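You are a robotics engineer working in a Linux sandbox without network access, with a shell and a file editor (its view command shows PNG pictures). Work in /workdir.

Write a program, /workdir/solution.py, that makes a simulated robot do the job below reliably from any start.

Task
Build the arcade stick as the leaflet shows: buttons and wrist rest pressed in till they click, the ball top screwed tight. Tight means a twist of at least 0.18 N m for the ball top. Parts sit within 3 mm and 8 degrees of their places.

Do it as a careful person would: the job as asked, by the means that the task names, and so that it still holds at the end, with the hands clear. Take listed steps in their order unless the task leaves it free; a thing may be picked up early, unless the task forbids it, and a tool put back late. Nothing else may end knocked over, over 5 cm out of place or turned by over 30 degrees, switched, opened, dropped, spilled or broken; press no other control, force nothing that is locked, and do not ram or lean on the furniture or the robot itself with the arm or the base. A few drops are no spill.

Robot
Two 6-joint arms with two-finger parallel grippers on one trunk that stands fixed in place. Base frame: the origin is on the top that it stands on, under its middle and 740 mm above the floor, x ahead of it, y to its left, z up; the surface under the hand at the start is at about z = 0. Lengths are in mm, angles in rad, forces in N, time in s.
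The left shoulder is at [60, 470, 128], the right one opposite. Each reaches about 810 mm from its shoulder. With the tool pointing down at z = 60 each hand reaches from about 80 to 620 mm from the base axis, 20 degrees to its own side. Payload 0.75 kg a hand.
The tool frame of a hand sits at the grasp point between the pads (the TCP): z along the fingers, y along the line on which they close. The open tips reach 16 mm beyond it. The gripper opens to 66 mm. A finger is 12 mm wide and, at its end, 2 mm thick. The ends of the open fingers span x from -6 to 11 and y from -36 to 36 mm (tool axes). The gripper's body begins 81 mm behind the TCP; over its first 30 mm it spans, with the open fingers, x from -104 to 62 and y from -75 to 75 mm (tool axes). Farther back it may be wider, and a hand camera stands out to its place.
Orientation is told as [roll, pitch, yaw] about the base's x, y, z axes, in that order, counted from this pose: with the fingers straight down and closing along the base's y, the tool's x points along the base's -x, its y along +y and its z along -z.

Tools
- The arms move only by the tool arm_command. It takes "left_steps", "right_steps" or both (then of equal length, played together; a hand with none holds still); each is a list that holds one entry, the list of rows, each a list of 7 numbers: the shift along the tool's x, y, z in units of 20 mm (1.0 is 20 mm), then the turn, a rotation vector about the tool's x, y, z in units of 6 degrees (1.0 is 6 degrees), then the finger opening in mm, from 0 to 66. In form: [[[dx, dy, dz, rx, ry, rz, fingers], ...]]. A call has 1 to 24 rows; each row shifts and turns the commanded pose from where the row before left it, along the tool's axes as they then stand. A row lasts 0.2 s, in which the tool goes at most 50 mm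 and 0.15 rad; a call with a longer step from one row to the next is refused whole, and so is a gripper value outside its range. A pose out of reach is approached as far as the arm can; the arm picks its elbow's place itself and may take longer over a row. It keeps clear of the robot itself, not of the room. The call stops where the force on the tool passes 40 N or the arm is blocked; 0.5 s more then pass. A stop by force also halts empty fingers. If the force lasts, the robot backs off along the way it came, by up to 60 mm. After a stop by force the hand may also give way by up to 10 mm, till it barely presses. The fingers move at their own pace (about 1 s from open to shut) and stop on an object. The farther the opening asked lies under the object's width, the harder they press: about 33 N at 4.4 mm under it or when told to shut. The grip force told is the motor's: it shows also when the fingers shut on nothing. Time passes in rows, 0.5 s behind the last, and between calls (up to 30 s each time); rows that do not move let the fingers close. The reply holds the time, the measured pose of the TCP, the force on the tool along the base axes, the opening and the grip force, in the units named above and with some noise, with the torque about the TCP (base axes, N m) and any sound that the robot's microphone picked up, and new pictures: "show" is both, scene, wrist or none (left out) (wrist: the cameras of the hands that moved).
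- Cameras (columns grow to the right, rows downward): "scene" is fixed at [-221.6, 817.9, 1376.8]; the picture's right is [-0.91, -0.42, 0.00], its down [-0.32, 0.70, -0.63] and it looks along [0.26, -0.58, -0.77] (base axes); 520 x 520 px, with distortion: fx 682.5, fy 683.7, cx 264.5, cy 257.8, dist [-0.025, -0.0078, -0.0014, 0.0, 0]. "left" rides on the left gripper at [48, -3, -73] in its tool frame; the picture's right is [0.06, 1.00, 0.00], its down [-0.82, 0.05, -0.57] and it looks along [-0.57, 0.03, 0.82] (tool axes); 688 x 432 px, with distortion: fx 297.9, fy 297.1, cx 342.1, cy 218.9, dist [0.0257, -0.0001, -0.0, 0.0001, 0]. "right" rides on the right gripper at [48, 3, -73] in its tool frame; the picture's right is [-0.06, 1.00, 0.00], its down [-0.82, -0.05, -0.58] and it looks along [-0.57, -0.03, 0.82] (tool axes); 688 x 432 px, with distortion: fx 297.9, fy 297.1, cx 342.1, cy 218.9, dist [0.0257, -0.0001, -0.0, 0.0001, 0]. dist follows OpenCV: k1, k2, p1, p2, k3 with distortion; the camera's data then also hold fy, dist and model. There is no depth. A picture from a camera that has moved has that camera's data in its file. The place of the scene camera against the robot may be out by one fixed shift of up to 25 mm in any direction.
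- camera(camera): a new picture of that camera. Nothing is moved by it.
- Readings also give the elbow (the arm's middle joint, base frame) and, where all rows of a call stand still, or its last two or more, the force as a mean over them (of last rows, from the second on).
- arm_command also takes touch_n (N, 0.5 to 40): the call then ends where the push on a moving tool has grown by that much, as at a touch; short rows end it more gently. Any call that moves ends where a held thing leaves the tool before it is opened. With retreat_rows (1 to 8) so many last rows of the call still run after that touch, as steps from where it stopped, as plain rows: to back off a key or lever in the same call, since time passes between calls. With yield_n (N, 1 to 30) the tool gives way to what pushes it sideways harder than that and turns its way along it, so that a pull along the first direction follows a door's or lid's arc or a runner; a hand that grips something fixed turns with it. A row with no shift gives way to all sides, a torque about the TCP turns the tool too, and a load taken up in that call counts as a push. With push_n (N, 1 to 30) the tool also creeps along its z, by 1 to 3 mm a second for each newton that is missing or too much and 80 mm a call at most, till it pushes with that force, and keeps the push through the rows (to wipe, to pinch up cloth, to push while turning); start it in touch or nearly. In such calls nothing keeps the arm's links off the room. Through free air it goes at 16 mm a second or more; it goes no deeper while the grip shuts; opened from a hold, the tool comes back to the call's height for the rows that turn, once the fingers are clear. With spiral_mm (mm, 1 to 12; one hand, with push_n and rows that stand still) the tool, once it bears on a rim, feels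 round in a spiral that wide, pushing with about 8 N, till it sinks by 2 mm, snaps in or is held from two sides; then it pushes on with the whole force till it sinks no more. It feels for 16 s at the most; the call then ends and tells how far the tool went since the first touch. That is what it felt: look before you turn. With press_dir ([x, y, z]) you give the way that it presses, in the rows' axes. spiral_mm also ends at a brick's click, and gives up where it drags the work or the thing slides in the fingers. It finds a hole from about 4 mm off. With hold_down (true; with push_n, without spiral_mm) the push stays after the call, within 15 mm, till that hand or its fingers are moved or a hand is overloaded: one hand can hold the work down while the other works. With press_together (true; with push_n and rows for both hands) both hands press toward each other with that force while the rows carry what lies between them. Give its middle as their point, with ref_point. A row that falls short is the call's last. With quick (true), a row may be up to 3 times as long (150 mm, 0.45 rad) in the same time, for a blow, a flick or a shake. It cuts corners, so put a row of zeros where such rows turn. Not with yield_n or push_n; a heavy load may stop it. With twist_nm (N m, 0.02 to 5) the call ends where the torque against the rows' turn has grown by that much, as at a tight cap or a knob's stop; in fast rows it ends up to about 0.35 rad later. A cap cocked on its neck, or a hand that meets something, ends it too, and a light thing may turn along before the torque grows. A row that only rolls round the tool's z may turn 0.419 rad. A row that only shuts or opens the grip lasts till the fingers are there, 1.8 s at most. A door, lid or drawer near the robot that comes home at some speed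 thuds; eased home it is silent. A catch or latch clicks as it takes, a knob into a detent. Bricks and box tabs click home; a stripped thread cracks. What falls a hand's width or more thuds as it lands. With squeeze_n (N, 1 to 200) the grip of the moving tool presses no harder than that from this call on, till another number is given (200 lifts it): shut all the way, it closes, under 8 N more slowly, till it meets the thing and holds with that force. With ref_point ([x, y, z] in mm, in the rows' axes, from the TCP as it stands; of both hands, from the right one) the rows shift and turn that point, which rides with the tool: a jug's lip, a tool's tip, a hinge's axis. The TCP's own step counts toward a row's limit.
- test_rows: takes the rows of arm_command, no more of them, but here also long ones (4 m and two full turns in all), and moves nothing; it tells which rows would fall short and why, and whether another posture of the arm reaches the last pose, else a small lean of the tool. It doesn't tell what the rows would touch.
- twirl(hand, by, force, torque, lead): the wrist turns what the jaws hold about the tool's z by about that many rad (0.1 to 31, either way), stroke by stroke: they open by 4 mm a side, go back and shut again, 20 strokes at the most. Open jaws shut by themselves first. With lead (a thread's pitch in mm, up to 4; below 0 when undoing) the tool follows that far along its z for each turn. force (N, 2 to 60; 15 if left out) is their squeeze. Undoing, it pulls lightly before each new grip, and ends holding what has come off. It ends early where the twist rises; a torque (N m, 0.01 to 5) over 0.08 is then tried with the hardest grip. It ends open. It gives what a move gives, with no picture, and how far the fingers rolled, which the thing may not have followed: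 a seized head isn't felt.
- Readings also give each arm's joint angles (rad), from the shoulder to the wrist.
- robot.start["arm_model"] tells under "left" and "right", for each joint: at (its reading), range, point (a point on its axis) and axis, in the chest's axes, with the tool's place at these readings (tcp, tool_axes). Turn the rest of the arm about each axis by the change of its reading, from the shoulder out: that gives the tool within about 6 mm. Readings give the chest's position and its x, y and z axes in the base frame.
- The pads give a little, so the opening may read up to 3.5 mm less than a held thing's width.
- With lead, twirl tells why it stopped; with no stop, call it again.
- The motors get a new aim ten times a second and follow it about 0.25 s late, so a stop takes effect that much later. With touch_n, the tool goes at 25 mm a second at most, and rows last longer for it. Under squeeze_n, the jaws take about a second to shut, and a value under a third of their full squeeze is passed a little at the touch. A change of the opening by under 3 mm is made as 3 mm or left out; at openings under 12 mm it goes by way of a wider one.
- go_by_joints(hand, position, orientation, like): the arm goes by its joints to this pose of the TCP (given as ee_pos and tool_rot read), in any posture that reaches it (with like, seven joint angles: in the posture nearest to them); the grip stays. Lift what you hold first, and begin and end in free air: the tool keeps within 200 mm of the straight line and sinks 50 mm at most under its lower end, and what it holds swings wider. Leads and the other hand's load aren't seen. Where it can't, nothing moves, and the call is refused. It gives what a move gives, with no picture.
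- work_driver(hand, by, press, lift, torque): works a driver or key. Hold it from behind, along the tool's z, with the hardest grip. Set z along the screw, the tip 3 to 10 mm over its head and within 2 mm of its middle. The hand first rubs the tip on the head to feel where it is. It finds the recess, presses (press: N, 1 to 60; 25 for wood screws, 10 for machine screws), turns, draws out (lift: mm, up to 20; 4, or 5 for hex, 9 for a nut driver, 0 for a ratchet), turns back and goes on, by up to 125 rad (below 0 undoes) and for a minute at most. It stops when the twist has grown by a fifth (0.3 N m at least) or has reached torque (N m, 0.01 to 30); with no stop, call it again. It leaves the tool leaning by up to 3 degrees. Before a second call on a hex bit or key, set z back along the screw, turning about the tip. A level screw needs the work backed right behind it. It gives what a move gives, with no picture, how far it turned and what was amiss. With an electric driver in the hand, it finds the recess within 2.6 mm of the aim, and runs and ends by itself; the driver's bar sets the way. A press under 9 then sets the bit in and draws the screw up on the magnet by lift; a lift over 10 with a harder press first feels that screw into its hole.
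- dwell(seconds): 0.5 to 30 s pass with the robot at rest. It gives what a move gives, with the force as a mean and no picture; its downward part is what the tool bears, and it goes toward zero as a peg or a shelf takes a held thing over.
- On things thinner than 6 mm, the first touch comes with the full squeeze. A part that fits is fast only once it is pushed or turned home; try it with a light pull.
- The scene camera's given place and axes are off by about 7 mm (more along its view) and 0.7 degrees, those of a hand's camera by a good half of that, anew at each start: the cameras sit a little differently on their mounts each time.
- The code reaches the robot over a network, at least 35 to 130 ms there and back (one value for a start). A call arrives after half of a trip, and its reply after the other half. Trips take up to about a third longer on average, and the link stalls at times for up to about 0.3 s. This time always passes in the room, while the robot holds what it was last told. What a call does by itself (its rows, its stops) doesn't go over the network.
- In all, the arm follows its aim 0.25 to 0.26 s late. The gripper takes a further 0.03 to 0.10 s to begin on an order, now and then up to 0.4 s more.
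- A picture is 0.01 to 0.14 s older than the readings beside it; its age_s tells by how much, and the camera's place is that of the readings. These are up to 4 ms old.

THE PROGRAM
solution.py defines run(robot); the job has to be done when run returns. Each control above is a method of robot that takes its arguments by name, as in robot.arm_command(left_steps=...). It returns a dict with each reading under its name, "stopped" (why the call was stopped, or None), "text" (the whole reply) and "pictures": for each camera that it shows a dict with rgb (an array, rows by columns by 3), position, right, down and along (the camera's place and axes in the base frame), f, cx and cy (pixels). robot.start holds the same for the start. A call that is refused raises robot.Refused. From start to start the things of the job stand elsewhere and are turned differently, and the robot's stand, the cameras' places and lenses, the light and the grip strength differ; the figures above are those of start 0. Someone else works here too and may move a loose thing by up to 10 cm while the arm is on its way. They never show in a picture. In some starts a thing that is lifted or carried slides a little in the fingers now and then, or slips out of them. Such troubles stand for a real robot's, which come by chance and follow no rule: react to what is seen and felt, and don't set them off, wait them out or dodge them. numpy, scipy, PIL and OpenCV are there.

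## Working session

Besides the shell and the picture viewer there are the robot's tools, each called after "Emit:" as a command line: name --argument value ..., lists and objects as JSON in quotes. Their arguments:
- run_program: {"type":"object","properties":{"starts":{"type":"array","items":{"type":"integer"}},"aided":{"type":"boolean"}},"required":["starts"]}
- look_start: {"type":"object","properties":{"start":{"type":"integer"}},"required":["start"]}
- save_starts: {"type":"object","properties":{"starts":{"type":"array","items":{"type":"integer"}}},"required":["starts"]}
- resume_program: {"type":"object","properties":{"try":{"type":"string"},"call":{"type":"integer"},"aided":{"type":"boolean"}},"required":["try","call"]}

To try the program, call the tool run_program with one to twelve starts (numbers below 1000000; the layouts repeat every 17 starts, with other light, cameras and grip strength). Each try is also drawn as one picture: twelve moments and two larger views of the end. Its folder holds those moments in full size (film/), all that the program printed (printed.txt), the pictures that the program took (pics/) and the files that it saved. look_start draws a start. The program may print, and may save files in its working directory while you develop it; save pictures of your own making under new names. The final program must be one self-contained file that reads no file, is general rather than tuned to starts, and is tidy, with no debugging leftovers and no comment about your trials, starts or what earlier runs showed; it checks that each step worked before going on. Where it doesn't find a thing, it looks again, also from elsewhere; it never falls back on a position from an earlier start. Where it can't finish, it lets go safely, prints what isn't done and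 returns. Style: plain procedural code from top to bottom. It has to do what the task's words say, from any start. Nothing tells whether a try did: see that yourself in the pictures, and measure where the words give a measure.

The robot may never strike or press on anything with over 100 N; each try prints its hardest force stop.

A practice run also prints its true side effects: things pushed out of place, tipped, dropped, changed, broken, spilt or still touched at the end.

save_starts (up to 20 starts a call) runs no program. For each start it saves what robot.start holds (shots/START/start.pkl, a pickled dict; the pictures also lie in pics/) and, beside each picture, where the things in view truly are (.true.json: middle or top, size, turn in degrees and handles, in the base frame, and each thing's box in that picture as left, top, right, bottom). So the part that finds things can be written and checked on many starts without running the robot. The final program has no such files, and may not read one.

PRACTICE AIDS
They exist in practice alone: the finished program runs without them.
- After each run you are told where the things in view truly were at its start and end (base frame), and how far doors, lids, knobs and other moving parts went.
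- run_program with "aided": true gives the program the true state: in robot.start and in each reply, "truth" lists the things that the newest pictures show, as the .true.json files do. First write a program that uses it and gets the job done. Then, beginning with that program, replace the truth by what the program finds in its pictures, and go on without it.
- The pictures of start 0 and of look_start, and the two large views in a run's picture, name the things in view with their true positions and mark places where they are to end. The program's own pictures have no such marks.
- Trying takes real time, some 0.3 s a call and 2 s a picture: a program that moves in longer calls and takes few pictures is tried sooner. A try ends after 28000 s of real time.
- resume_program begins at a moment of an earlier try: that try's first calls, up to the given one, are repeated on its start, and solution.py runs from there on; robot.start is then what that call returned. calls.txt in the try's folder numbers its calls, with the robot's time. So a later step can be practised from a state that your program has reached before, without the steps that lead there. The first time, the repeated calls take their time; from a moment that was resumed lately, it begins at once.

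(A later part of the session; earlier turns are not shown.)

View /tmp/m0.png

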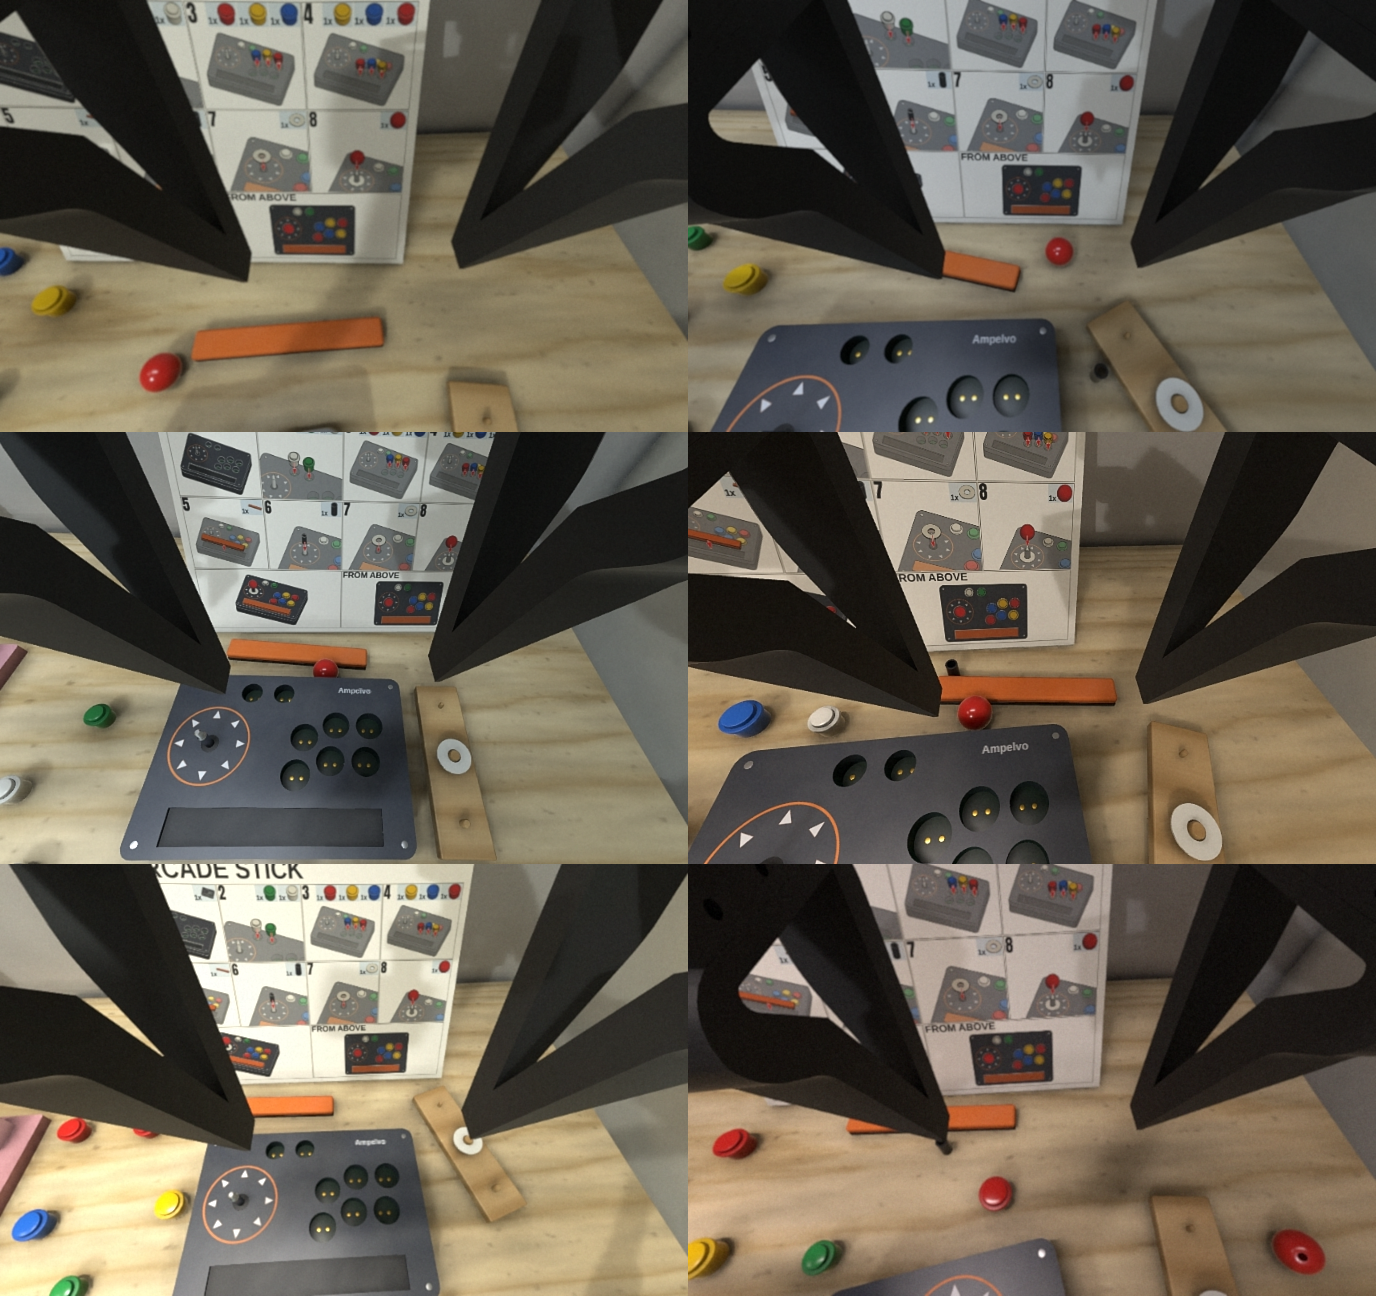

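View /workdir/runs/002_start1/pics/000_scene.png

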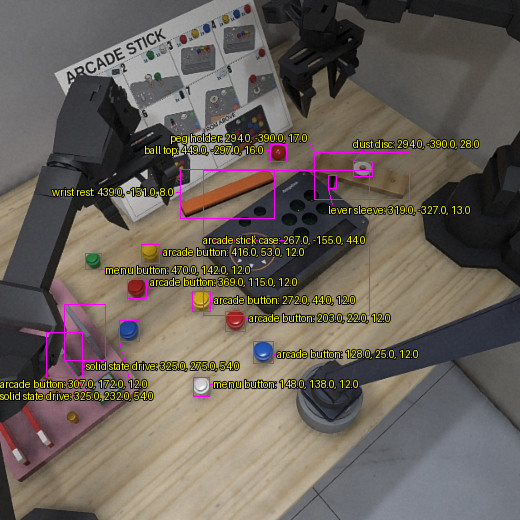

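View /tmp/m1.png

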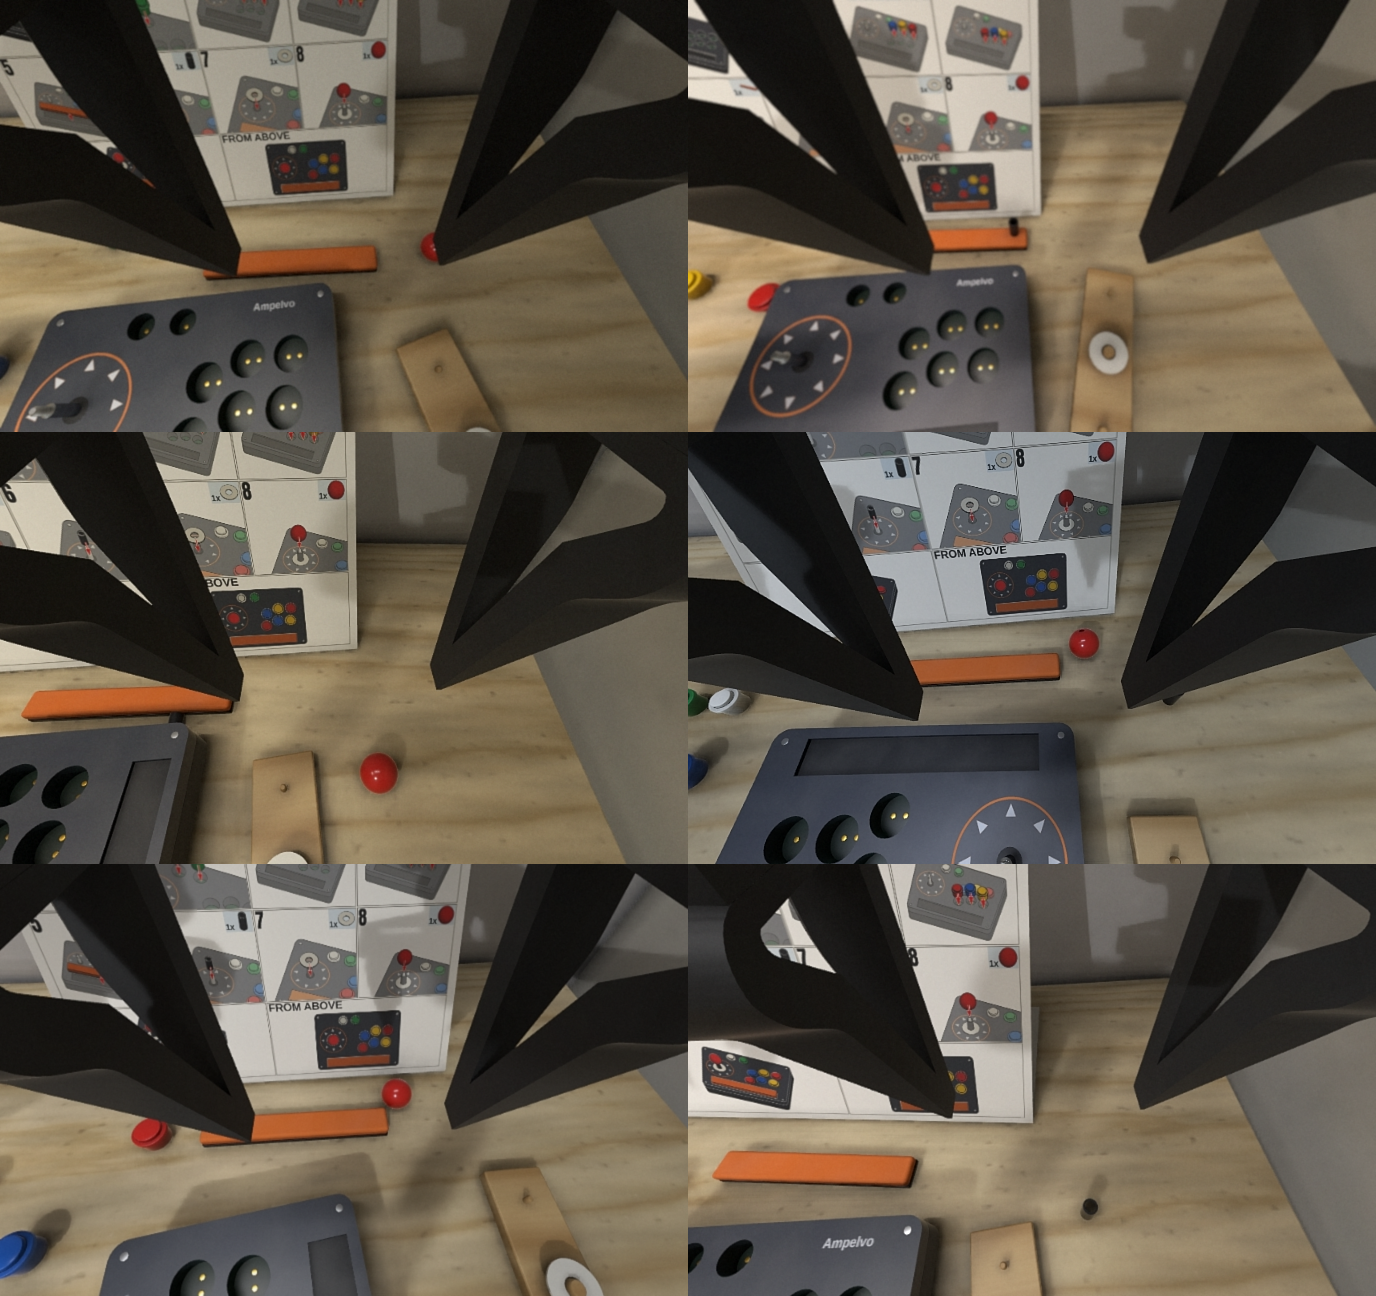

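View /tmp/m2.png

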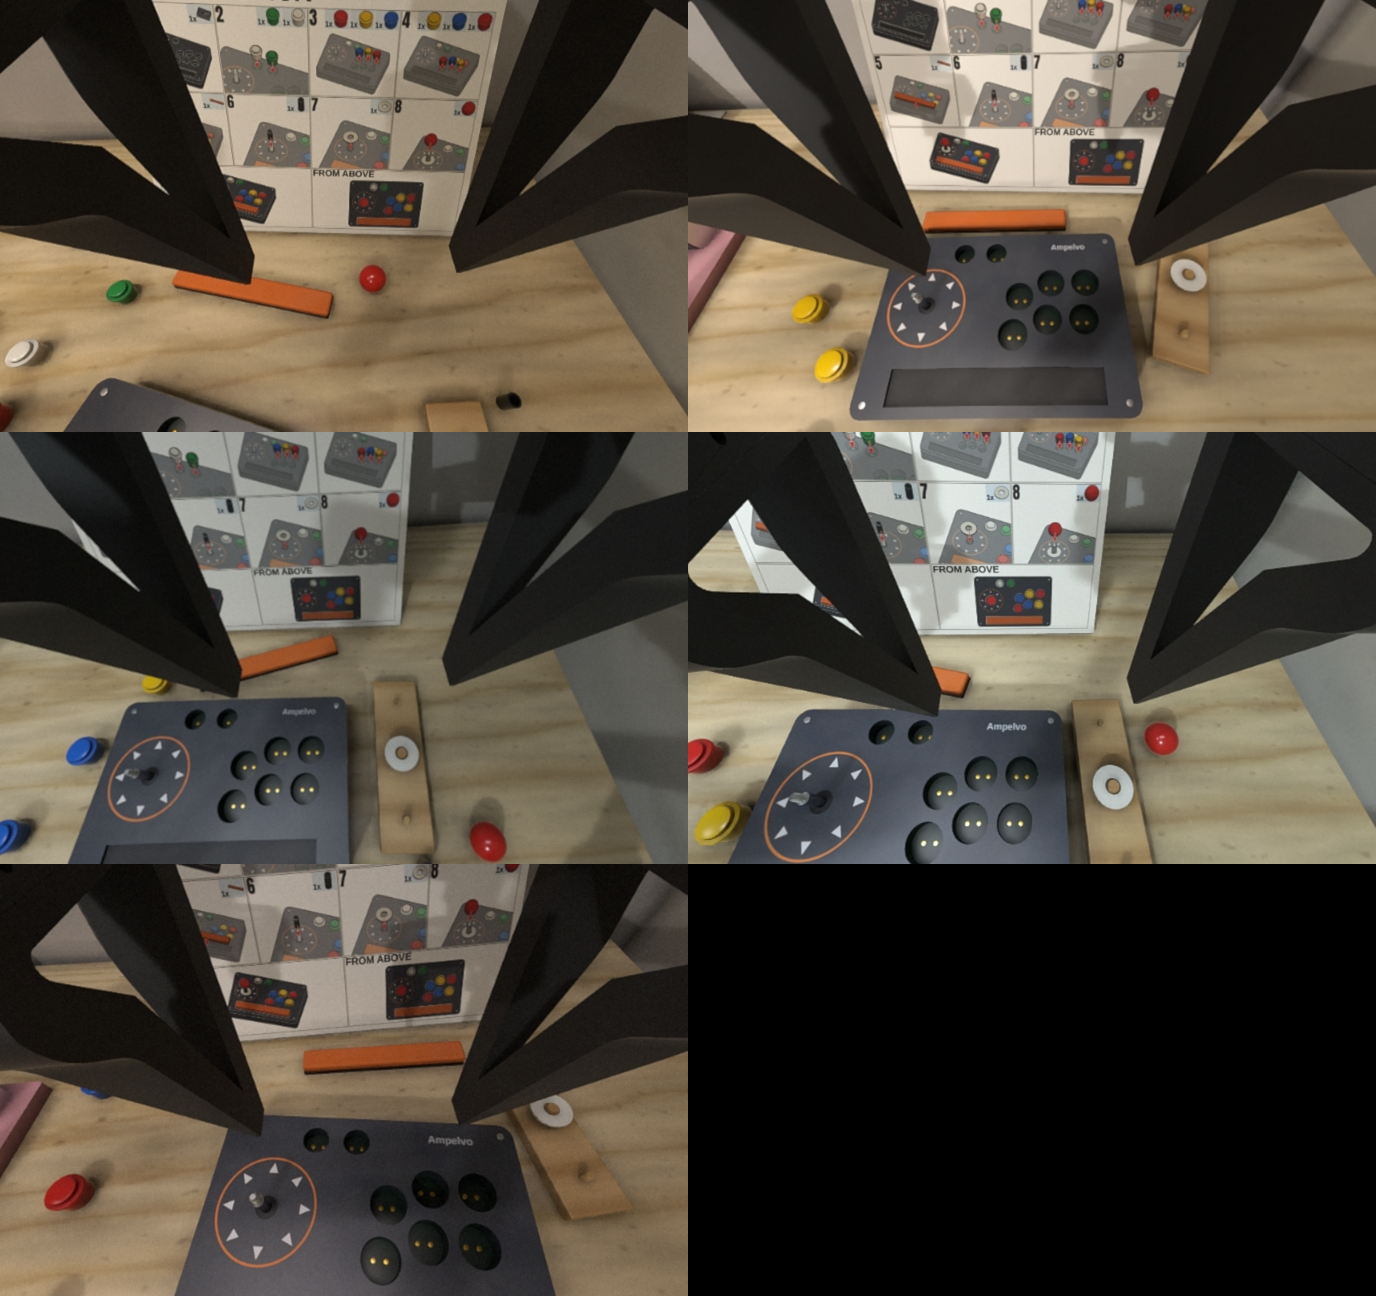

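```bash
mkdir -p /workdir/dev; cd /workdir; cat > dev/base.py <<'EOF'
import numpy as np, cv2, pickle, os, time
from scipy.spatial.transform import Rotation as Rot
R0 = np.diag([-1., 1., -1.])
def rot_of(rpy): return Rot.from_euler('xyz', rpy).as_matrix() @ R0
def pose(r, h): return np.array(r[h+'_ee_pos'], float), rot_of(r[h+'_tool_rot'])
def rows_to(p0, Ra, p1, Rb, w, step=40, astep=0.12):
    rv = Rot.from_matrix(Ra.T @ Rb).as_rotvec()
    n = int(max(1, np.ceil(np.linalg.norm(p1-p0)/step), np.ceil(np.linalg.norm(rv)/astep)))
    rows=[]; R=Ra
    for i in range(n):
        d = R.T @ (p1-p0)/n
        rows.append([*(d/20), *(rv/n/np.radians(6)), w])
        R = R @ Rot.from_rotvec(rv/n).as_matrix()
    return [[float(x) for x in r] for r in rows]
EOF
cat > dev/t1.py <<'EOF'
def run(robot):
    print(os.getcwd(), os.listdir('.'))
    print([a for a in dir(robot) if not a.startswith('_')])
    r = robot.start
    print(r.get('truth'))
    h='right'
    p,R = pose(r,h)
    log=[]
    def show(r,tag):
        print(tag, r['time_s'], r[h+'_ee_pos'], r[h+'_tool_rot'], r[h+'_wrist_force'], r[h+'_width'], r['stopped'])
    for i in range(3):
        r = robot.arm_command(right_steps=[[[0,0,0,0,0,0,66]]]); show(r,'still')
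    print(r['text'])
    for i in range(6):
        r = robot.arm_command(right_steps=[[[0.05,0,0,0,0,0,66]]]); show(r,'x1')
    for i in range(6):
        r = robot.arm_command(right_steps=[[[-0.05,0,0,0,0,0,66]]]); show(r,'x-1')
    for i in range(6):
        r = robot.arm_command(right_steps=[[[0,0.05,0,0,0,0,66]]]); show(r,'y1')
    for i in range(6):
        r = robot.arm_command(right_steps=[[[0,-0.05,0,0,0,0,66]]]); show(r,'y-1')
    for i in range(6):
        r = robot.arm_command(right_steps=[[[0,0,0.05,0,0,0,66]]]); show(r,'z1')
    for i in range(6):
        r = robot.arm_command(right_steps=[[[0,0,-0.05,0,0,0,66]]]); show(r,'z-1')
    # left out of the way
    pl,Rl=pose(r,'left')
    r=robot.arm_command(left_steps=[rows_to(pl,Rl,np.array([300,330,260.]),R0,66)])
    for tgt,rpy in [([400,-180,250],[0,-0.45,0]),([450,-100,230],[0,-0.5,0]),([450,-260,230],[0,-0.5,0]),([260,-150,200],[0,0,0]),([260,-150,150],[0,0,0]),([300,-150,200],[0,0.5,0]),([260,-150,200],[0,0,0.7]),([260,-150,200],[0,0,-0.7])]:
        p1=np.array(tgt,float);R1=rot_of(rpy)
        r=robot.arm_command(right_steps=[rows_to(p,R,p1,R1,66)+[[0,0,0,0,0,0,66]]],show='wrist')
        p,R=p1,R1
        show(r,str((tgt,rpy)))
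        log.append(r)
    print(r['text']); print(r.get('truth'))
    pickle.dump(log,open('log.pkl','wb'))
EOF
cat dev/base.py dev/t1.py > solution.py
```

```text
(no output)
```

Emit:
run_program --starts '[3]' --aided true

```text
start 3: the program ran to its end; ended at 48 s after 48 calls; force stops 0; side effects: none; picture: runs/003_start3/film.png
truly, at the start (base frame, mm): arcade stick case middle [310.0, -150.0, 44.0], turned -90.0 degrees; lever sleeve middle [488.0, -171.0, 13.0], turned 124.0 degrees; dust disc middle [312.0, -372.0, 28.0], turned -110.0 degrees; arcade button middle [448.0, 20.0, 12.0], turned -73.0 degrees; arcade button middle [154.0, -133.0, 12.0], turned -10.0 degrees; arcade button middle [160.0, -19.0, 12.0], turned -60.0 degrees; arcade button middle [346.0, 39.0, 12.0], turned -177.0 degrees; arcade button middle [295.0, 115.0, 12.0], turned 42.0 degrees; arcade button middle [377.0, 109.0, 12.0], turned 118.0 degrees; menu button middle [439.0, -54.0, 12.0], turned 1.0 degrees; menu button middle [146.0, 138.0, 12.0], turned -163.0 degrees; wrist rest middle [459.0, -252.0, 8.0], turned -95.0 degrees; ball top middle [433.0, -196.0, 17.0], turned -111.0 degrees; solid state drive middle [325.0, 232.0, 54.0], turned -90.0 degrees; solid state drive middle [325.0, 275.0, 54.0], turned -90.0 degrees; peg holder middle [312.0, -372.0, 17.0], turned -110.0 degrees
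truly, at the end (base frame, mm): arcade stick case middle [310.0, -150.0, 44.0], turned -90.0 degrees; lever sleeve middle [488.0, -171.0, 13.0], turned 124.0 degrees; dust disc middle [312.0, -372.0, 28.0], turned -110.0 degrees; arcade button middle [448.0, 20.0, 12.0], turned -73.0 degrees; arcade button middle [154.0, -133.0, 12.0], turned -10.0 degrees; arcade button middle [160.0, -19.0, 12.0], turned -60.0 degrees; arcade button middle [346.0, 39.0, 12.0], turned -177.0 degrees; arcade button middle [295.0, 115.0, 12.0], turned 42.0 degrees; arcade button middle [377.0, 109.0, 12.0], turned 118.0 degrees; menu button middle [439.0, -54.0, 12.0], turned 1.0 degrees; menu button middle [146.0, 138.0, 12.0], turned -163.0 degrees; wrist rest middle [459.0, -252.0, 8.0], turned -95.0 degrees; ball top middle [433.0, -196.0, 17.0], turned -111.0 degrees; solid state drive middle [325.0, 275.0, 54.0], turned -90.0 degrees; thumb nut middle [277.0, 318.0, 29.0], turned -90.0 degrees; thumb nut middle [324.0, 318.0, 29.0], turned -90.0 degrees
r_force: 0.1
right_joint angles: [1.012, 0.077, 0.0, 1.583, -0.002, 1.496, 1.709]
right_elbow: [104.0, -399.9, 422.9]
right joints allow a turn about the tool's z of: [1.222, -4.712]
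chest position: [0.2, -0.0, 127.9]
chest axes: [[1.0, 0.0, 0.0], [0.0, 1.0, 0.0], [0.0, 0.0, 1.0]]
[{'name': 'arcade stick case', 'centre': [310.0, -150.0, 44.0], 'size': [260.0, 180.0, 87.0], 'yaw': -90.0, 'tilt': 0, 'foot_top_z': [0.0, 87.0]}, {'name': 'lever sleeve', 'centre': [488.0, -171.0, 13.0], 'size': [13.0, 13.0, 27.0], 'yaw': 124.0, 'tilt': 0, 'foot_top_z': [0.0, 27.0]}, {'name': 'dust disc', 'centre': [312.0, -372.0, 28.0], 'size': [38.0, 38.0, 2.0], 'yaw': -110.0, 'tilt': 0, 'foot_top_z': [27.0, 29.0]}, {'name': 'arcade button', 'centre': [448.0, 20.0, 12.0], 'size': [33.0, 33.0, 24.0], 'yaw': -73.0, 'tilt': 0, 'foot_top_z': [0.0, 25.0]}, {'name': 'arcade button', 'centre': [154.0, -133.0, 12.0], 'size': [33.0, 33.0, 24.0], 'yaw': -10.0, 'tilt': 0, 'foot_top_z': [0.0, 25.0]}, {'name': 'arcade button', 'centre': [160.0, -19.0, 12.0], 'size': [33.0, 33.0, 24.0], 'yaw': -60.0, 'tilt': 0, 'foot_top_z': [0.0, 25.0]}, {'name': 'arcade button', 'centre': [346.0, 39.0, 12.0], 'size': [33.0, 33.0, 24.0], 'yaw': -177.0, 'tilt': 0, 'foot_top_z': [0.0, 25.0]}, {'name': 'arcade button', 'centre': [295.0, 115.0, 12.0], 'size': [33.0, 33.0, 24.0], 'yaw': 42.0, 'tilt': 0, 'foot_top_z': [0.0, 25.0]}, {'name': 'arcade button', 'centre': [377.0, 109.0, 12.0], 'size': [33.0, 33.0, 24.0], 'yaw': 118.0, 'tilt': 0, 'foot_top_z': [0.0, 25.0]}, {'name': 'menu button', 'centre': [439.0, -54.0, 12.0], 'size': [27.0, 27.0, 24.0], 'yaw': 1.0, 'tilt': 0, 'foot_top_z': [0.0, 25.0]}, {'name': 'menu button', 'centre': [146.0, 138.0, 12.0], 'size': [27.0, 27.0, 24.0], 'yaw': -163.0, 'tilt': 0, 'foot_top_z': [0.0, 25.0]}, {'name': 'wrist rest', 'centre': [459.0, -252.0, 8.0], 'size': [199.0, 29.0, 16.0], 'yaw': -95.0, 'tilt': 0, 'foot_top_z': [0.0, 16.0]}, {'name': 'ball top', 'centre': [433.0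, -196.0, 17.0], 'size': [34.0, 34.0, 33.0], 'yaw': -111.0, 'tilt': 1, 'foot_top_z': [0.0, 33.0]}, {'name': 'solid state drive', 'centre': [325.0, 275.0, 54.0], 'size': [7.0, 70.0, 100.0], 'yaw': -90.0, 'tilt': 0, 'foot_top_z': [4.0, 104.0]}, {'name': 'thumb nut', 'centre': [277.0, 318.0, 29.0], 'size': [14.0, 14.0, 26.0], 'yaw': -90.0, 'tilt': 0, 'foot_top_z': [16.0, 42.0]}, {'name': 'thumb nut', 'centre': [324.0, 318.0, 29.0], 'size': [14.0, 14.0, 26.0], 'yaw': -90.0, 'tilt': 0, 'foot_top_z': [16.0, 42.0]}]
```

```bash
cd /workdir; ls -R runs/003_start3 | head -60; grep -v "^\[{" runs/003_start3/printed.txt | cut -c1-200 | head -120
```

```text
runs/003_start3:
calls.txt
film
film.png
log.pkl
pics
printed.txt
solution.py

runs/003_start3/film:
00_0s.png
01_5s.png
02_11s.png
03_11s.png
04_16s.png
05_22s.png
06_27s.png
07_33s.png
08_39s.png
09_39s.png
10_45s.png
11_48s.png

runs/003_start3/pics:
000_left.json
000_left.png
000_right.json
000_right.png
000_scene.json
000_scene.png
047_right.json
047_right.png
048_right.json
048_right.png
049_right.json
049_right.png
050_right.json
050_right.png
052_right.json
052_right.png
053_right.json
053_right.png
054_right.json
054_right.png
056_right.json
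056_right.png
/workdir/runs/003_start3 ['.link', 'solution.py', 'printed.txt', 'pics']
['Refused', 'start']
still 0.8 [341.0, -239.5, 231.0] [-0.007, 0.012, 0.005] [-0.7, -0.6, -0.3] 66.1 None
still 1.6 [341.0, -239.4, 231.1] [-0.007, 0.012, 0.005] [-0.4, -0.4, -0.3] 66.1 None
still 2.3 [341.0, -239.4, 231.1] [-0.007, 0.012, 0.005] [-1.1, -0.3, -1.0] 66.1 None
time_s: 2.3
left_ee_pos: [338.8, 94.7, 229.9]
left_tool_rot: [0.014, 0.011, -0.005]
left_wrist_force: [-0.4, 0.7, -0.2]
left_mean force: [-0.12, 0.43, 0.1]
left_ft_torque: [0.08, 0.11, 0.01]
left_width: 66.1
left_gripper_force: 0.0
left_joint angles: [0.932, 0.415, 0.0, 0.984, 0.0, 1.759, 0.925]
left_elbow: [165.0, 329.1, 377.9]
right_ee_pos: [341.0, -239.4, 231.1]
right_tool_rot: [-0.007, 0.012, 0.005]
right_wrist_force: [-1.1, -0.3, -1.0]
right_mean force: [-0.42, -0.35, -0.69]
right_ft_torque: [0.05, -0.06, -0.05]
right_width: 66.1
right_gripper_force: 0.0
right_joint angles: [0.686, 0.023, 0.0, 1.534, 0.003, 1.599, 0.681]
right_elbow: [111.1, -428.0, 427.0]
right joints allow a turn about the tool's z of: [2.269, -3.665]
chest position: [0.2, -0.0, 127.9]
chest axes: [[1.0, 0.0, 0.0], [0.0, 1.0, 0.0], [0.0, 0.0, 1.0]]
x1 3.1 [341.0, -239.5, 231.1] [-0.007, 0.012, 0.005] [0.7, -0.2, 0.6] 66.1 None
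x1 3.9 [340.8, -239.3, 231.1] [-0.007, 0.012, 0.005] [2.4, 0.9, 1.2] 66.1 None
x1 4.7 [340.0, -239.7, 229.8] [-0.009, 0.016, 0.006] [3.1, 3.0, 1.5] 66.1 None
x1 5.5 [338.4, -238.8, 229.3] [-0.011, 0.017, 0.006] [3.1, 1.6, 1.0] 66.1 None
x1 6.2 [338.4, -238.8, 229.2] [-0.011, 0.017, 0.006] [2.5, 2.4, 1.8] 66.1 None
x1 7.0 [338.0, -239.1, 228.6] [-0.012, 0.019, 0.005] [3.1, 2.8, 1.8] 66.1 None
x-1 7.8 [337.9, -239.1, 228.6] [-0.012, 0.019, 0.005] [3.1, 2.1, 1.1] 66.1 None
x-1 8.6 [337.9, -239.1, 228.6] [-0.012, 0.019, 0.005] [0.6, 1.7, 0.6] 66.1 None
x-1 9.4 [337.8, -239.1, 228.6] [-0.012, 0.019, 0.005] [1.4, 0.3, 0.1] 66.1 None
x-1 10.2 [337.8, -239.1, 228.7] [-0.012, 0.019, 0.005] [0.5, 0.6, -0.8] 66.1 None
x-1 10.9 [338.7, -239.7, 228.8] [-0.012, 0.018, 0.005] [-1.4, -0.5, -0.9] 66.1 None
x-1 11.7 [339.0, -239.4, 229.8] [-0.01, 0.016, 0.005] [-2.5, -1.1, -1.6] 66.1 None
y1 12.5 [339.4, -239.2, 230.4] [-0.009, 0.014, 0.005] [-2.6, -2.4, -1.5] 66.1 None
y1 13.3 [339.6, -239.0, 230.7] [-0.007, 0.014, 0.005] [-3.0, -2.0, -1.2] 66.1 None
y1 14.1 [340.1, -238.6, 231.0] [-0.007, 0.012, 0.005] [-3.0, -1.9, -2.0] 66.1 None
y1 14.8 [339.8, -237.4, 230.5] [-0.007, 0.014, 0.005] [-2.4, -2.5, -2.2] 66.1 None
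y1 15.6 [339.7, -236.0, 231.0] [-0.007, 0.012, 0.005] [-3.0, -3.1, -2.7] 66.1 None
y1 16.4 [340.3, -235.4, 231.0] [-0.007, 0.012, 0.005] [-3.4, -2.8, -1.9] 66.1 None
y-1 17.2 [340.3, -235.4, 231.1] [-0.007, 0.012, 0.005] [-2.8, -2.0, -1.5] 66.1 None
y-1 18.0 [340.4, -235.3, 231.1] [-0.007, 0.012, 0.005] [-0.5, -0.7, -1.2] 66.1 None
y-1 18.8 [340.4, -235.3, 231.1] [-0.007, 0.012, 0.005] [-1.0, -0.3, -1.1] 66.1 None
y-1 19.5 [341.0, -236.0, 230.9] [-0.007, 0.012, 0.005] [1.2, 1.0, -0.6] 66.1 None
y-1 20.3 [341.1, -237.0, 230.3] [-0.009, 0.014, 0.005] [2.0, 1.8, 1.7] 66.1 None
y-1 21.1 [341.6, -237.6, 230.1] [-0.009, 0.014, 0.005] [2.9, 2.2, 0.6] 66.1 None
z1 21.9 [341.1, -238.1, 229.2] [-0.011, 0.016, 0.005] [2.2, 2.6, 1.4] 66.1 None
z1 22.6 [341.3, -237.9, 228.9] [-0.009, 0.016, 0.005] [2.8, 2.9, 1.4] 66.1 None
z1 23.4 [341.3, -238.0, 227.0] [-0.011, 0.016, 0.005] [2.8, 1.8, 1.9] 66.1 None
z1 24.2 [341.6, -237.7, 226.9] [-0.009, 0.014, 0.005] [1.2, 1.5, 1.6] 66.1 None
z1 25.0 [341.1, -238.2, 225.2] [-0.009, 0.016, 0.005] [1.9, 1.3, 1.0] 66.1 None
z1 25.8 [341.3, -238.0, 225.1] [-0.009, 0.014, 0.005] [1.6, 2.1, 1.3] 66.1 None
z-1 26.6 [341.3, -238.0, 225.0] [-0.009, 0.014, 0.005] [0.8, 1.4, 1.2] 66.1 None
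z-1 27.3 [341.2, -238.1, 225.0] [-0.009, 0.014, 0.005] [1.3, 2.2, 1.4] 66.1 None
z-1 28.1 [340.9, -238.5, 225.0] [-0.011, 0.016, 0.005] [0.5, 0.7, -0.4] 66.1 None
z-1 28.9 [340.3, -239.0, 225.5] [-0.013, 0.019, 0.005] [-0.6, -0.5, -1.2] 66.1 None
z-1 29.7 [340.3, -239.0, 225.6] [-0.013, 0.019, 0.005] [-0.2, 0.0, -0.3] 66.1 None
z-1 30.5 [340.2, -239.1, 226.7] [-0.014, 0.021, 0.005] [-2.2, 0.3, -2.0] 66.1 None
([400, -180, 250], [0, -0.45, 0]) 34.1 [397.7, -181.6, 249.6] [-0.004, -0.438, 0.003] [-2.3, -1.5, -2.3] 66.1 None
([450, -100, 230], [0, -0.5, 0]) 35.5 [449.3, -100.4, 229.0] [-0.002, -0.496, -0.004] [-3.7, -4.3, -2.4] 66.1 None
([450, -260, 230], [0, -0.5, 0]) 37.1 [452.4, -259.4, 225.5] [-0.007, -0.487, -0.004] [3.5, 3.8, 0.7] 66.1 None
([260, -150, 200], [0, 0, 0]) 39.2 [260.1, -152.2, 199.4] [-0.002, -0.011, 0.002] [-1.4, -3.2, -1.4] 66.1 None
([260, -150, 150], [0, 0, 0]) 40.4 [260.5, -149.7, 153.6] [0.002, -0.011, 0.006] [0.0, -0.5, 0.8] 66.1 None
([300, -150, 200], [0, 0.5, 0]) 42.2 [300.3, -151.3, 199.9] [-0.005, 0.497, -0.004] [-2.9, -3.7, -2.3] 66.1 None
([260, -150, 200], [0, 0, 0.7]) 44.6 [261.3, -149.0, 195.8] [-0.005, 0.012, 0.693] [3.1, 4.6, 0.9] 66.1 None
([260, -150, 200], [0, 0, -0.7]) 47.8 [261.2, -149.2, 196.0] [-0.014, -0.003, -0.698] [1.3, 2.1, -0.3] 66.1 None
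time_s: 47.8
left_ee_pos: [299.7, 329.1, 258.5]
left_tool_rot: [-0.005, 0.001, -0.002]
left_wrist_force: [0.2, -0.3, 0.8]
left_ft_torque: [-0.03, -0.07, 0.03]
left_width: 66.1
left_gripper_force: 0.1
left_joint angles: [0.527, -0.265, 0.0, 1.752, 0.005, 1.655, 0.525]
left_elbow: [42.0, 481.0, 433.1]
right_ee_pos: [261.2, -149.2, 196.0]
right_tool_rot: [-0.014, -0.003, -0.698]
right_wrist_force: [1.3, 2.1, -0.3]
right_ft_torque: [0.02, -0.03, 0.02]
right_width: 66.1
right_gripper_force: 0.1
right_joint angles: [1.012, 0.077, 0.0, 1.583, -0.002, 1.496, 1.709]
right_elbow: [104.0, -399.9, 422.9]
right joints allow a turn about the tool's z of: [1.222, -4.712]
chest position: [0.2, -0.0, 127.9]
chest axes: [[1.0, 0.0, 0.0], [0.0, 1.0, 0.0], [0.0, 0.0, 1.0]]
```

```bash
cd /workdir; cat > dev/mont.py <<'EOF'
import sys
from PIL import Image
# usage: mont.py out cols scale rot files...
out,cols,scale,rot=sys.argv[1],int(sys.argv[2]),float(sys.argv[3]),int(sys.argv[4])
ims=[Image.open(f).convert('RGB').rotate(rot) for f in sys.argv[5:]]
ims=[i.resize((int(i.width*scale),int(i.height*scale)),Image.LANCZOS) for i in ims]
w=max(i.width for i in ims);h=max(i.height for i in ims)
m=Image.new('RGB',(w*cols,h*((len(ims)+cols-1)//cols)))
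for k,i in enumerate(ims): m.paste(i,(w*(k%cols),h*(k//cols)))
m.save(out)
EOF
python3 dev/mont.py /tmp/m.png 2 1 180 runs/003_start3/pics/0[45]*_right.png
```

```text
(no output)
```

View /tmp/m.png

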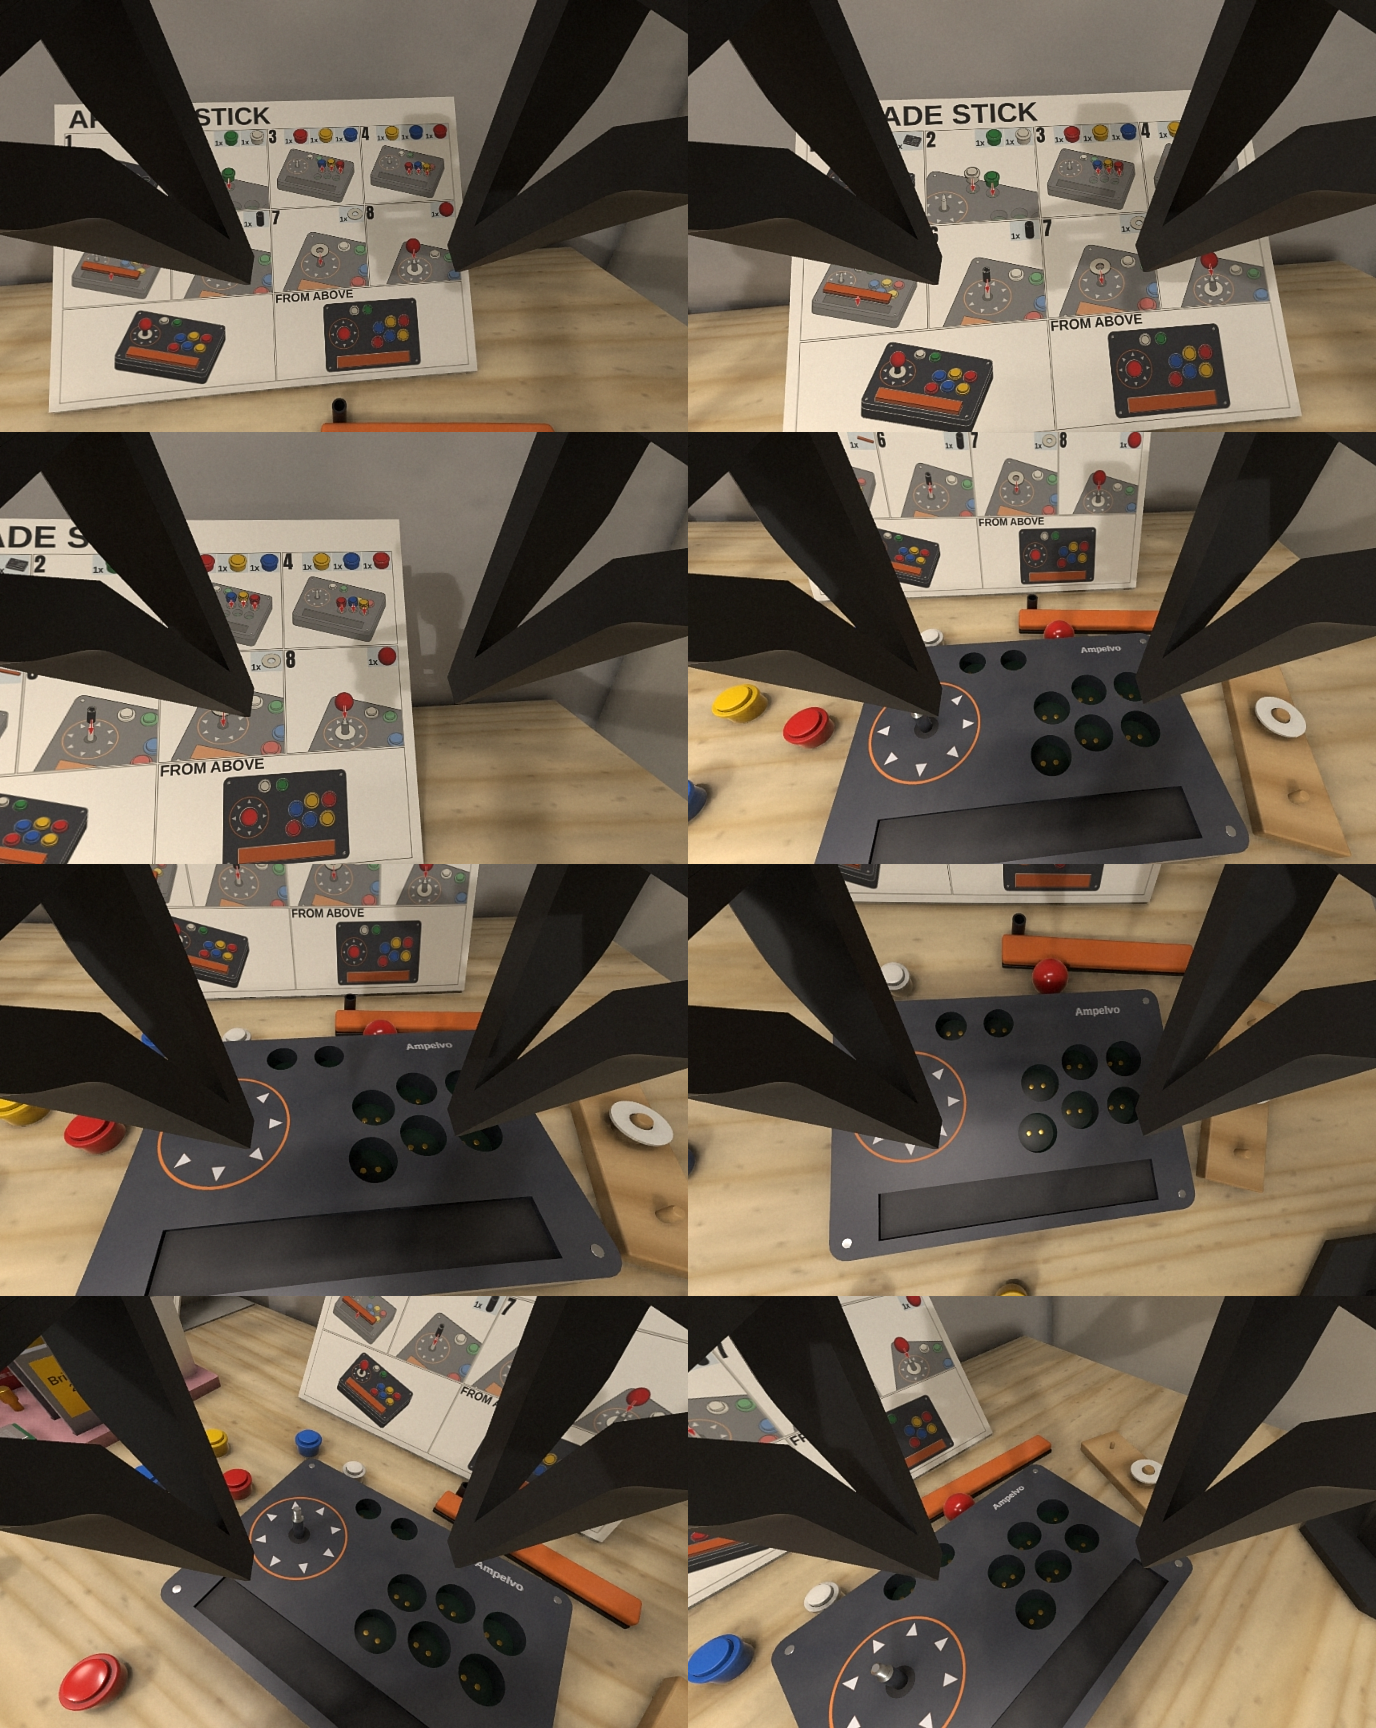

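Emit:
save_starts --starts '[17,18,19,20,21,22,23,24,25,26,27,28,29,30,31,32,33]'

```text
shots/17: start.pkl, pics/000_scene.true.json, pics/000_right.true.json, pics/000_left.true.json
shots/18: start.pkl, pics/000_scene.true.json, pics/000_right.true.json, pics/000_left.true.json
shots/19: start.pkl, pics/000_scene.true.json, pics/000_right.true.json, pics/000_left.true.json
shots/20: start.pkl, pics/000_scene.true.json, pics/000_right.true.json, pics/000_left.true.json
shots/21: start.pkl, pics/000_scene.true.json, pics/000_right.true.json, pics/000_left.true.json
shots/22: start.pkl, pics/000_scene.true.json, pics/000_right.true.json, pics/000_left.true.json
shots/23: start.pkl, pics/000_scene.true.json, pics/000_right.true.json, pics/000_left.true.json
shots/24: start.pkl, pics/000_scene.true.json, pics/000_right.true.json, pics/000_left.true.json
shots/25: start.pkl, pics/000_scene.true.json, pics/000_right.true.json, pics/000_left.true.json
shots/26: start.pkl, pics/000_scene.true.json, pics/000_right.true.json, pics/000_left.true.json
shots/27: start.pkl, pics/000_scene.true.json, pics/000_right.true.json, pics/000_left.true.json
shots/28: start.pkl, pics/000_scene.true.json, pics/000_right.true.json, pics/000_left.true.json
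shots/29: start.pkl, pics/000_scene.true.json, pics/000_right.true.json, pics/000_left.true.json
shots/30: start.pkl, pics/000_scene.true.json, pics/000_right.true.json, pics/000_left.true.json
shots/31: start.pkl, pics/000_scene.true.json, pics/000_right.true.json, pics/000_left.true.json
shots/32: start.pkl, pics/000_scene.true.json, pics/000_right.true.json, pics/000_left.true.json
shots/33: start.pkl, pics/000_scene.true.json, pics/000_right.true.json, pics/000_left.true.json
```

```bash
cd /workdir; python3 -c "
import json,pickle
for s in range(17):
  for ss in (s,s+17):
    th={}
    for c in ['scene','left','right']:
        for t in json.load(open(f'shots/{ss}/pics/000_{c}.true.json'))['things']:
            th[t['name']]=t
    d=pickle.load(open(f'shots/{ss}/start.pkl','rb'))
    print(ss,[(th[n]['centre'],th[n]['yaw'],th[n]['tilt']) for n in ('ball top','lever sleeve') if n in th],d['right_ee_pos'],d['pictures']['scene']['position'],d['pictures']['right']['f'])
"
```

```text
0 [([341.0, -110.0, 16.0], 38.0, 0), ([217.0, -345.0, 13.0], -124.0, 0)] [343.0, -300.2, 277.6] [-221.6  817.9 1376.8] 297.9
17 [([341.0, -110.0, 16.0], 38.0, 0), ([217.0, -345.0, 13.0], -124.0, 0)] [332.0, -254.2, 232.1] [-107.9 -391.8 1307.5] 297.9
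1 [([449.0, -297.0, 16.0], -145.0, 0), ([319.0, -327.0, 13.0], 133.0, 0)] [322.6, -265.3, 257.5] [-149.7  271.9  851.9] 297.9
18 [([449.0, -297.0, 16.0], -144.0, 0), ([319.0, -327.0, 13.0], 133.0, 0)] [277.4, -219.1, 305.2] [-55.8 329.8 857. ] 297.9
2 [([439.0, -202.0, 17.0], -34.0, 69), ([193.0, -248.0, 13.0], 47.0, 0)] [286.8, -207.1, 306.8] [-70.9 324.7 864.4] 297.9
19 [([439.0, -202.0, 17.0], -34.0, 69), ([193.0, -248.0, 13.0], 47.0, 0)] [311.9, -278.8, 335.0] [-115.5  505.6  675. ] 297.9
3 [([433.0, -196.0, 17.0], -111.0, 1), ([488.0, -171.0, 13.0], 124.0, 0)] [341.0, -239.5, 231.0] [-503.5  950.4  936.7] 297.9
20 [([433.0, -196.0, 17.0], -111.0, 1), ([488.0, -171.0, 13.0], 124.0, 0)] [306.3, -173.7, 268.4] [-345.1  617.3  759.7] 297.9
4 [([163.0, -250.0, 16.0], -135.0, 0), ([196.0, -401.0, 13.0], 48.0, 0)] [288.9, -302.9, 342.9] [   5.   229.1 1148.9] 297.9
21 [([163.0, -250.0, 16.0], -135.0, 0), ([196.0, -401.0, 13.0], 48.0, 0)] [372.7, -458.2, 275.2] [-12.1 638.6 927.3] 297.9
5 [([337.0, -478.0, 17.0], -13.0, 145), ([450.0, -146.0, 13.0], 126.0, 0)] [370.6, -253.5, 253.0] [-27.3  40.3 964.5] 297.9
22 [([337.0, -478.0, 17.0], -13.0, 145), ([450.0, -146.0, 13.0], 126.0, 0)] [360.5, -259.7, 231.9] [ 68.9  11.4 997.7] 297.9
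6 [([449.0, -400.0, 16.0], 106.0, 0), ([208.0, -374.0, 13.0], -63.0, 0)] [346.3, -295.6, 256.0] [-155.4  286.8  863.7] 297.9
23 [([449.0, -400.0, 16.0], 106.0, 0), ([209.0, -374.0, 13.0], -63.0, 0)] [413.3, -319.7, 230.3] [ -68.5  -75.3 1007.3] 297.9
7 [([167.0, -137.0, 16.0], 26.0, 0), ([461.0, -268.0, 29.0], -170.0, 0)] [306.2, -284.6, 288.3] [-124.1   25.7  931.7] 297.9
24 [([167.0, -137.0, 16.0], 26.0, 0), ([461.0, -268.0, 29.0], -170.0, 0)] [302.3, -288.9, 314.5] [ -28.3 -201.4  969.5] 297.9
8 [([385.0, -401.0, 16.0], 93.0, 0), ([431.0, -198.0, 6.0], -84.0, 90)] [376.6, -363.4, 232.0] [-537.1  730.6 1507.5] 297.9
25 [([385.0, -401.0, 16.0], 93.0, 0), ([431.0, -198.0, 6.0], -84.0, 90)] [274.5, -315.8, 356.7] [-287.3  278.1  774. ] 297.9
9 [([469.0, -312.0, 17.0], -105.0, 145), ([400.0, -393.0, 13.0], 177.0, 0)] [335.9, -248.0, 232.1] [-148.5  351.8  708.2] 297.9
26 [([469.0, -312.0, 17.0], -105.0, 145), ([400.0, -393.0, 13.0], 177.0, 0)] [430.8, -362.8, 231.3] [-120.7  264.7  794.6] 297.9
10 [([482.0, -288.0, 16.0], -18.0, 0), ([245.0, -308.0, 13.0], -74.0, 0)] [355.4, -218.3, 231.5] [  85.1 -124.2 1001.2] 297.9
27 [([482.0, -288.0, 16.0], -18.0, 0), ([245.0, -308.0, 13.0], -74.0, 0)] [364.8, -330.3, 270.1] [-94.3 239.2 859.6] 297.9
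11 [([134.0, -215.0, 16.0], -26.0, 0), ([405.0, -417.0, 13.0], 168.0, 0)] [408.1, -383.1, 230.8] [  -7.7 -254.8  964.5] 297.9
28 [([134.0, -215.0, 16.0], -26.0, 0), ([405.0, -417.0, 13.0], 168.0, 0)] [372.6, -342.3, 285.9] [-207.3  310.7  720.7] 297.9
12 [([433.0, -305.0, 16.0], 174.0, 0), ([295.0, -423.0, 13.0], 45.0, 0)] [324.8, -263.6, 293.4] [-235.3  442.8  602. ] 297.9
29 [([433.0, -305.0, 16.0], 174.0, 0), ([295.0, -423.0, 13.0], 45.0, 0)] [302.8, -181.6, 273.1] [-373.   668.5  843.1] 297.9
13 [([172.0, -244.0, 16.0], -23.0, 0), ([140.0, -302.0, 13.0], -141.0, 0)] [285.6, -209.0, 288.5] [-215.7  436.7  742.1] 297.9
30 [([172.0, -244.0, 16.0], -23.0, 0), ([140.0, -302.0, 13.0], -141.0, 0)] [295.0, -194.5, 260.7] [  58.9 -368.6 1017.9] 297.9
14 [([242.0, -489.0, 16.0], 15.0, 0), ([222.0, -422.0, 13.0], -138.0, 0)] [316.7, -351.9, 315.4] [-335.6  769.1 1064. ] 297.9
31 [([242.0, -489.0, 16.0], 15.0, 0), ([222.0, -422.0, 13.0], -138.0, 0)] [386.1, -461.0, 298.9] [-249.7  497.8  852.8] 297.9
15 [([368.0, -411.0, 16.0], -115.0, 0), ([180.0, -285.0, 13.0], -26.0, 0)] [323.9, -263.9, 262.1] [ -87.9 -231.1 1348.9] 297.9
32 [([368.0, -411.0, 16.0], -115.0, 0), ([180.0, -285.0, 13.0], -26.0, 0)] [277.8, -218.5, 327.1] [-192.4  616.3 1048.4] 297.9
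16 [([162.0, -338.0, 16.0], -154.0, 0), ([154.0, -142.0, 13.0], -138.0, 0)] [310.9, -165.8, 230.0] [  23.9 -298.2  918.1] 297.9
33 [([162.0, -338.0, 16.0], -154.0, 0), ([154.0, -142.0, 13.0], -138.0, 0)] [303.7, -180.5, 276.5] [-115.   279.   772.4] 297.9
```

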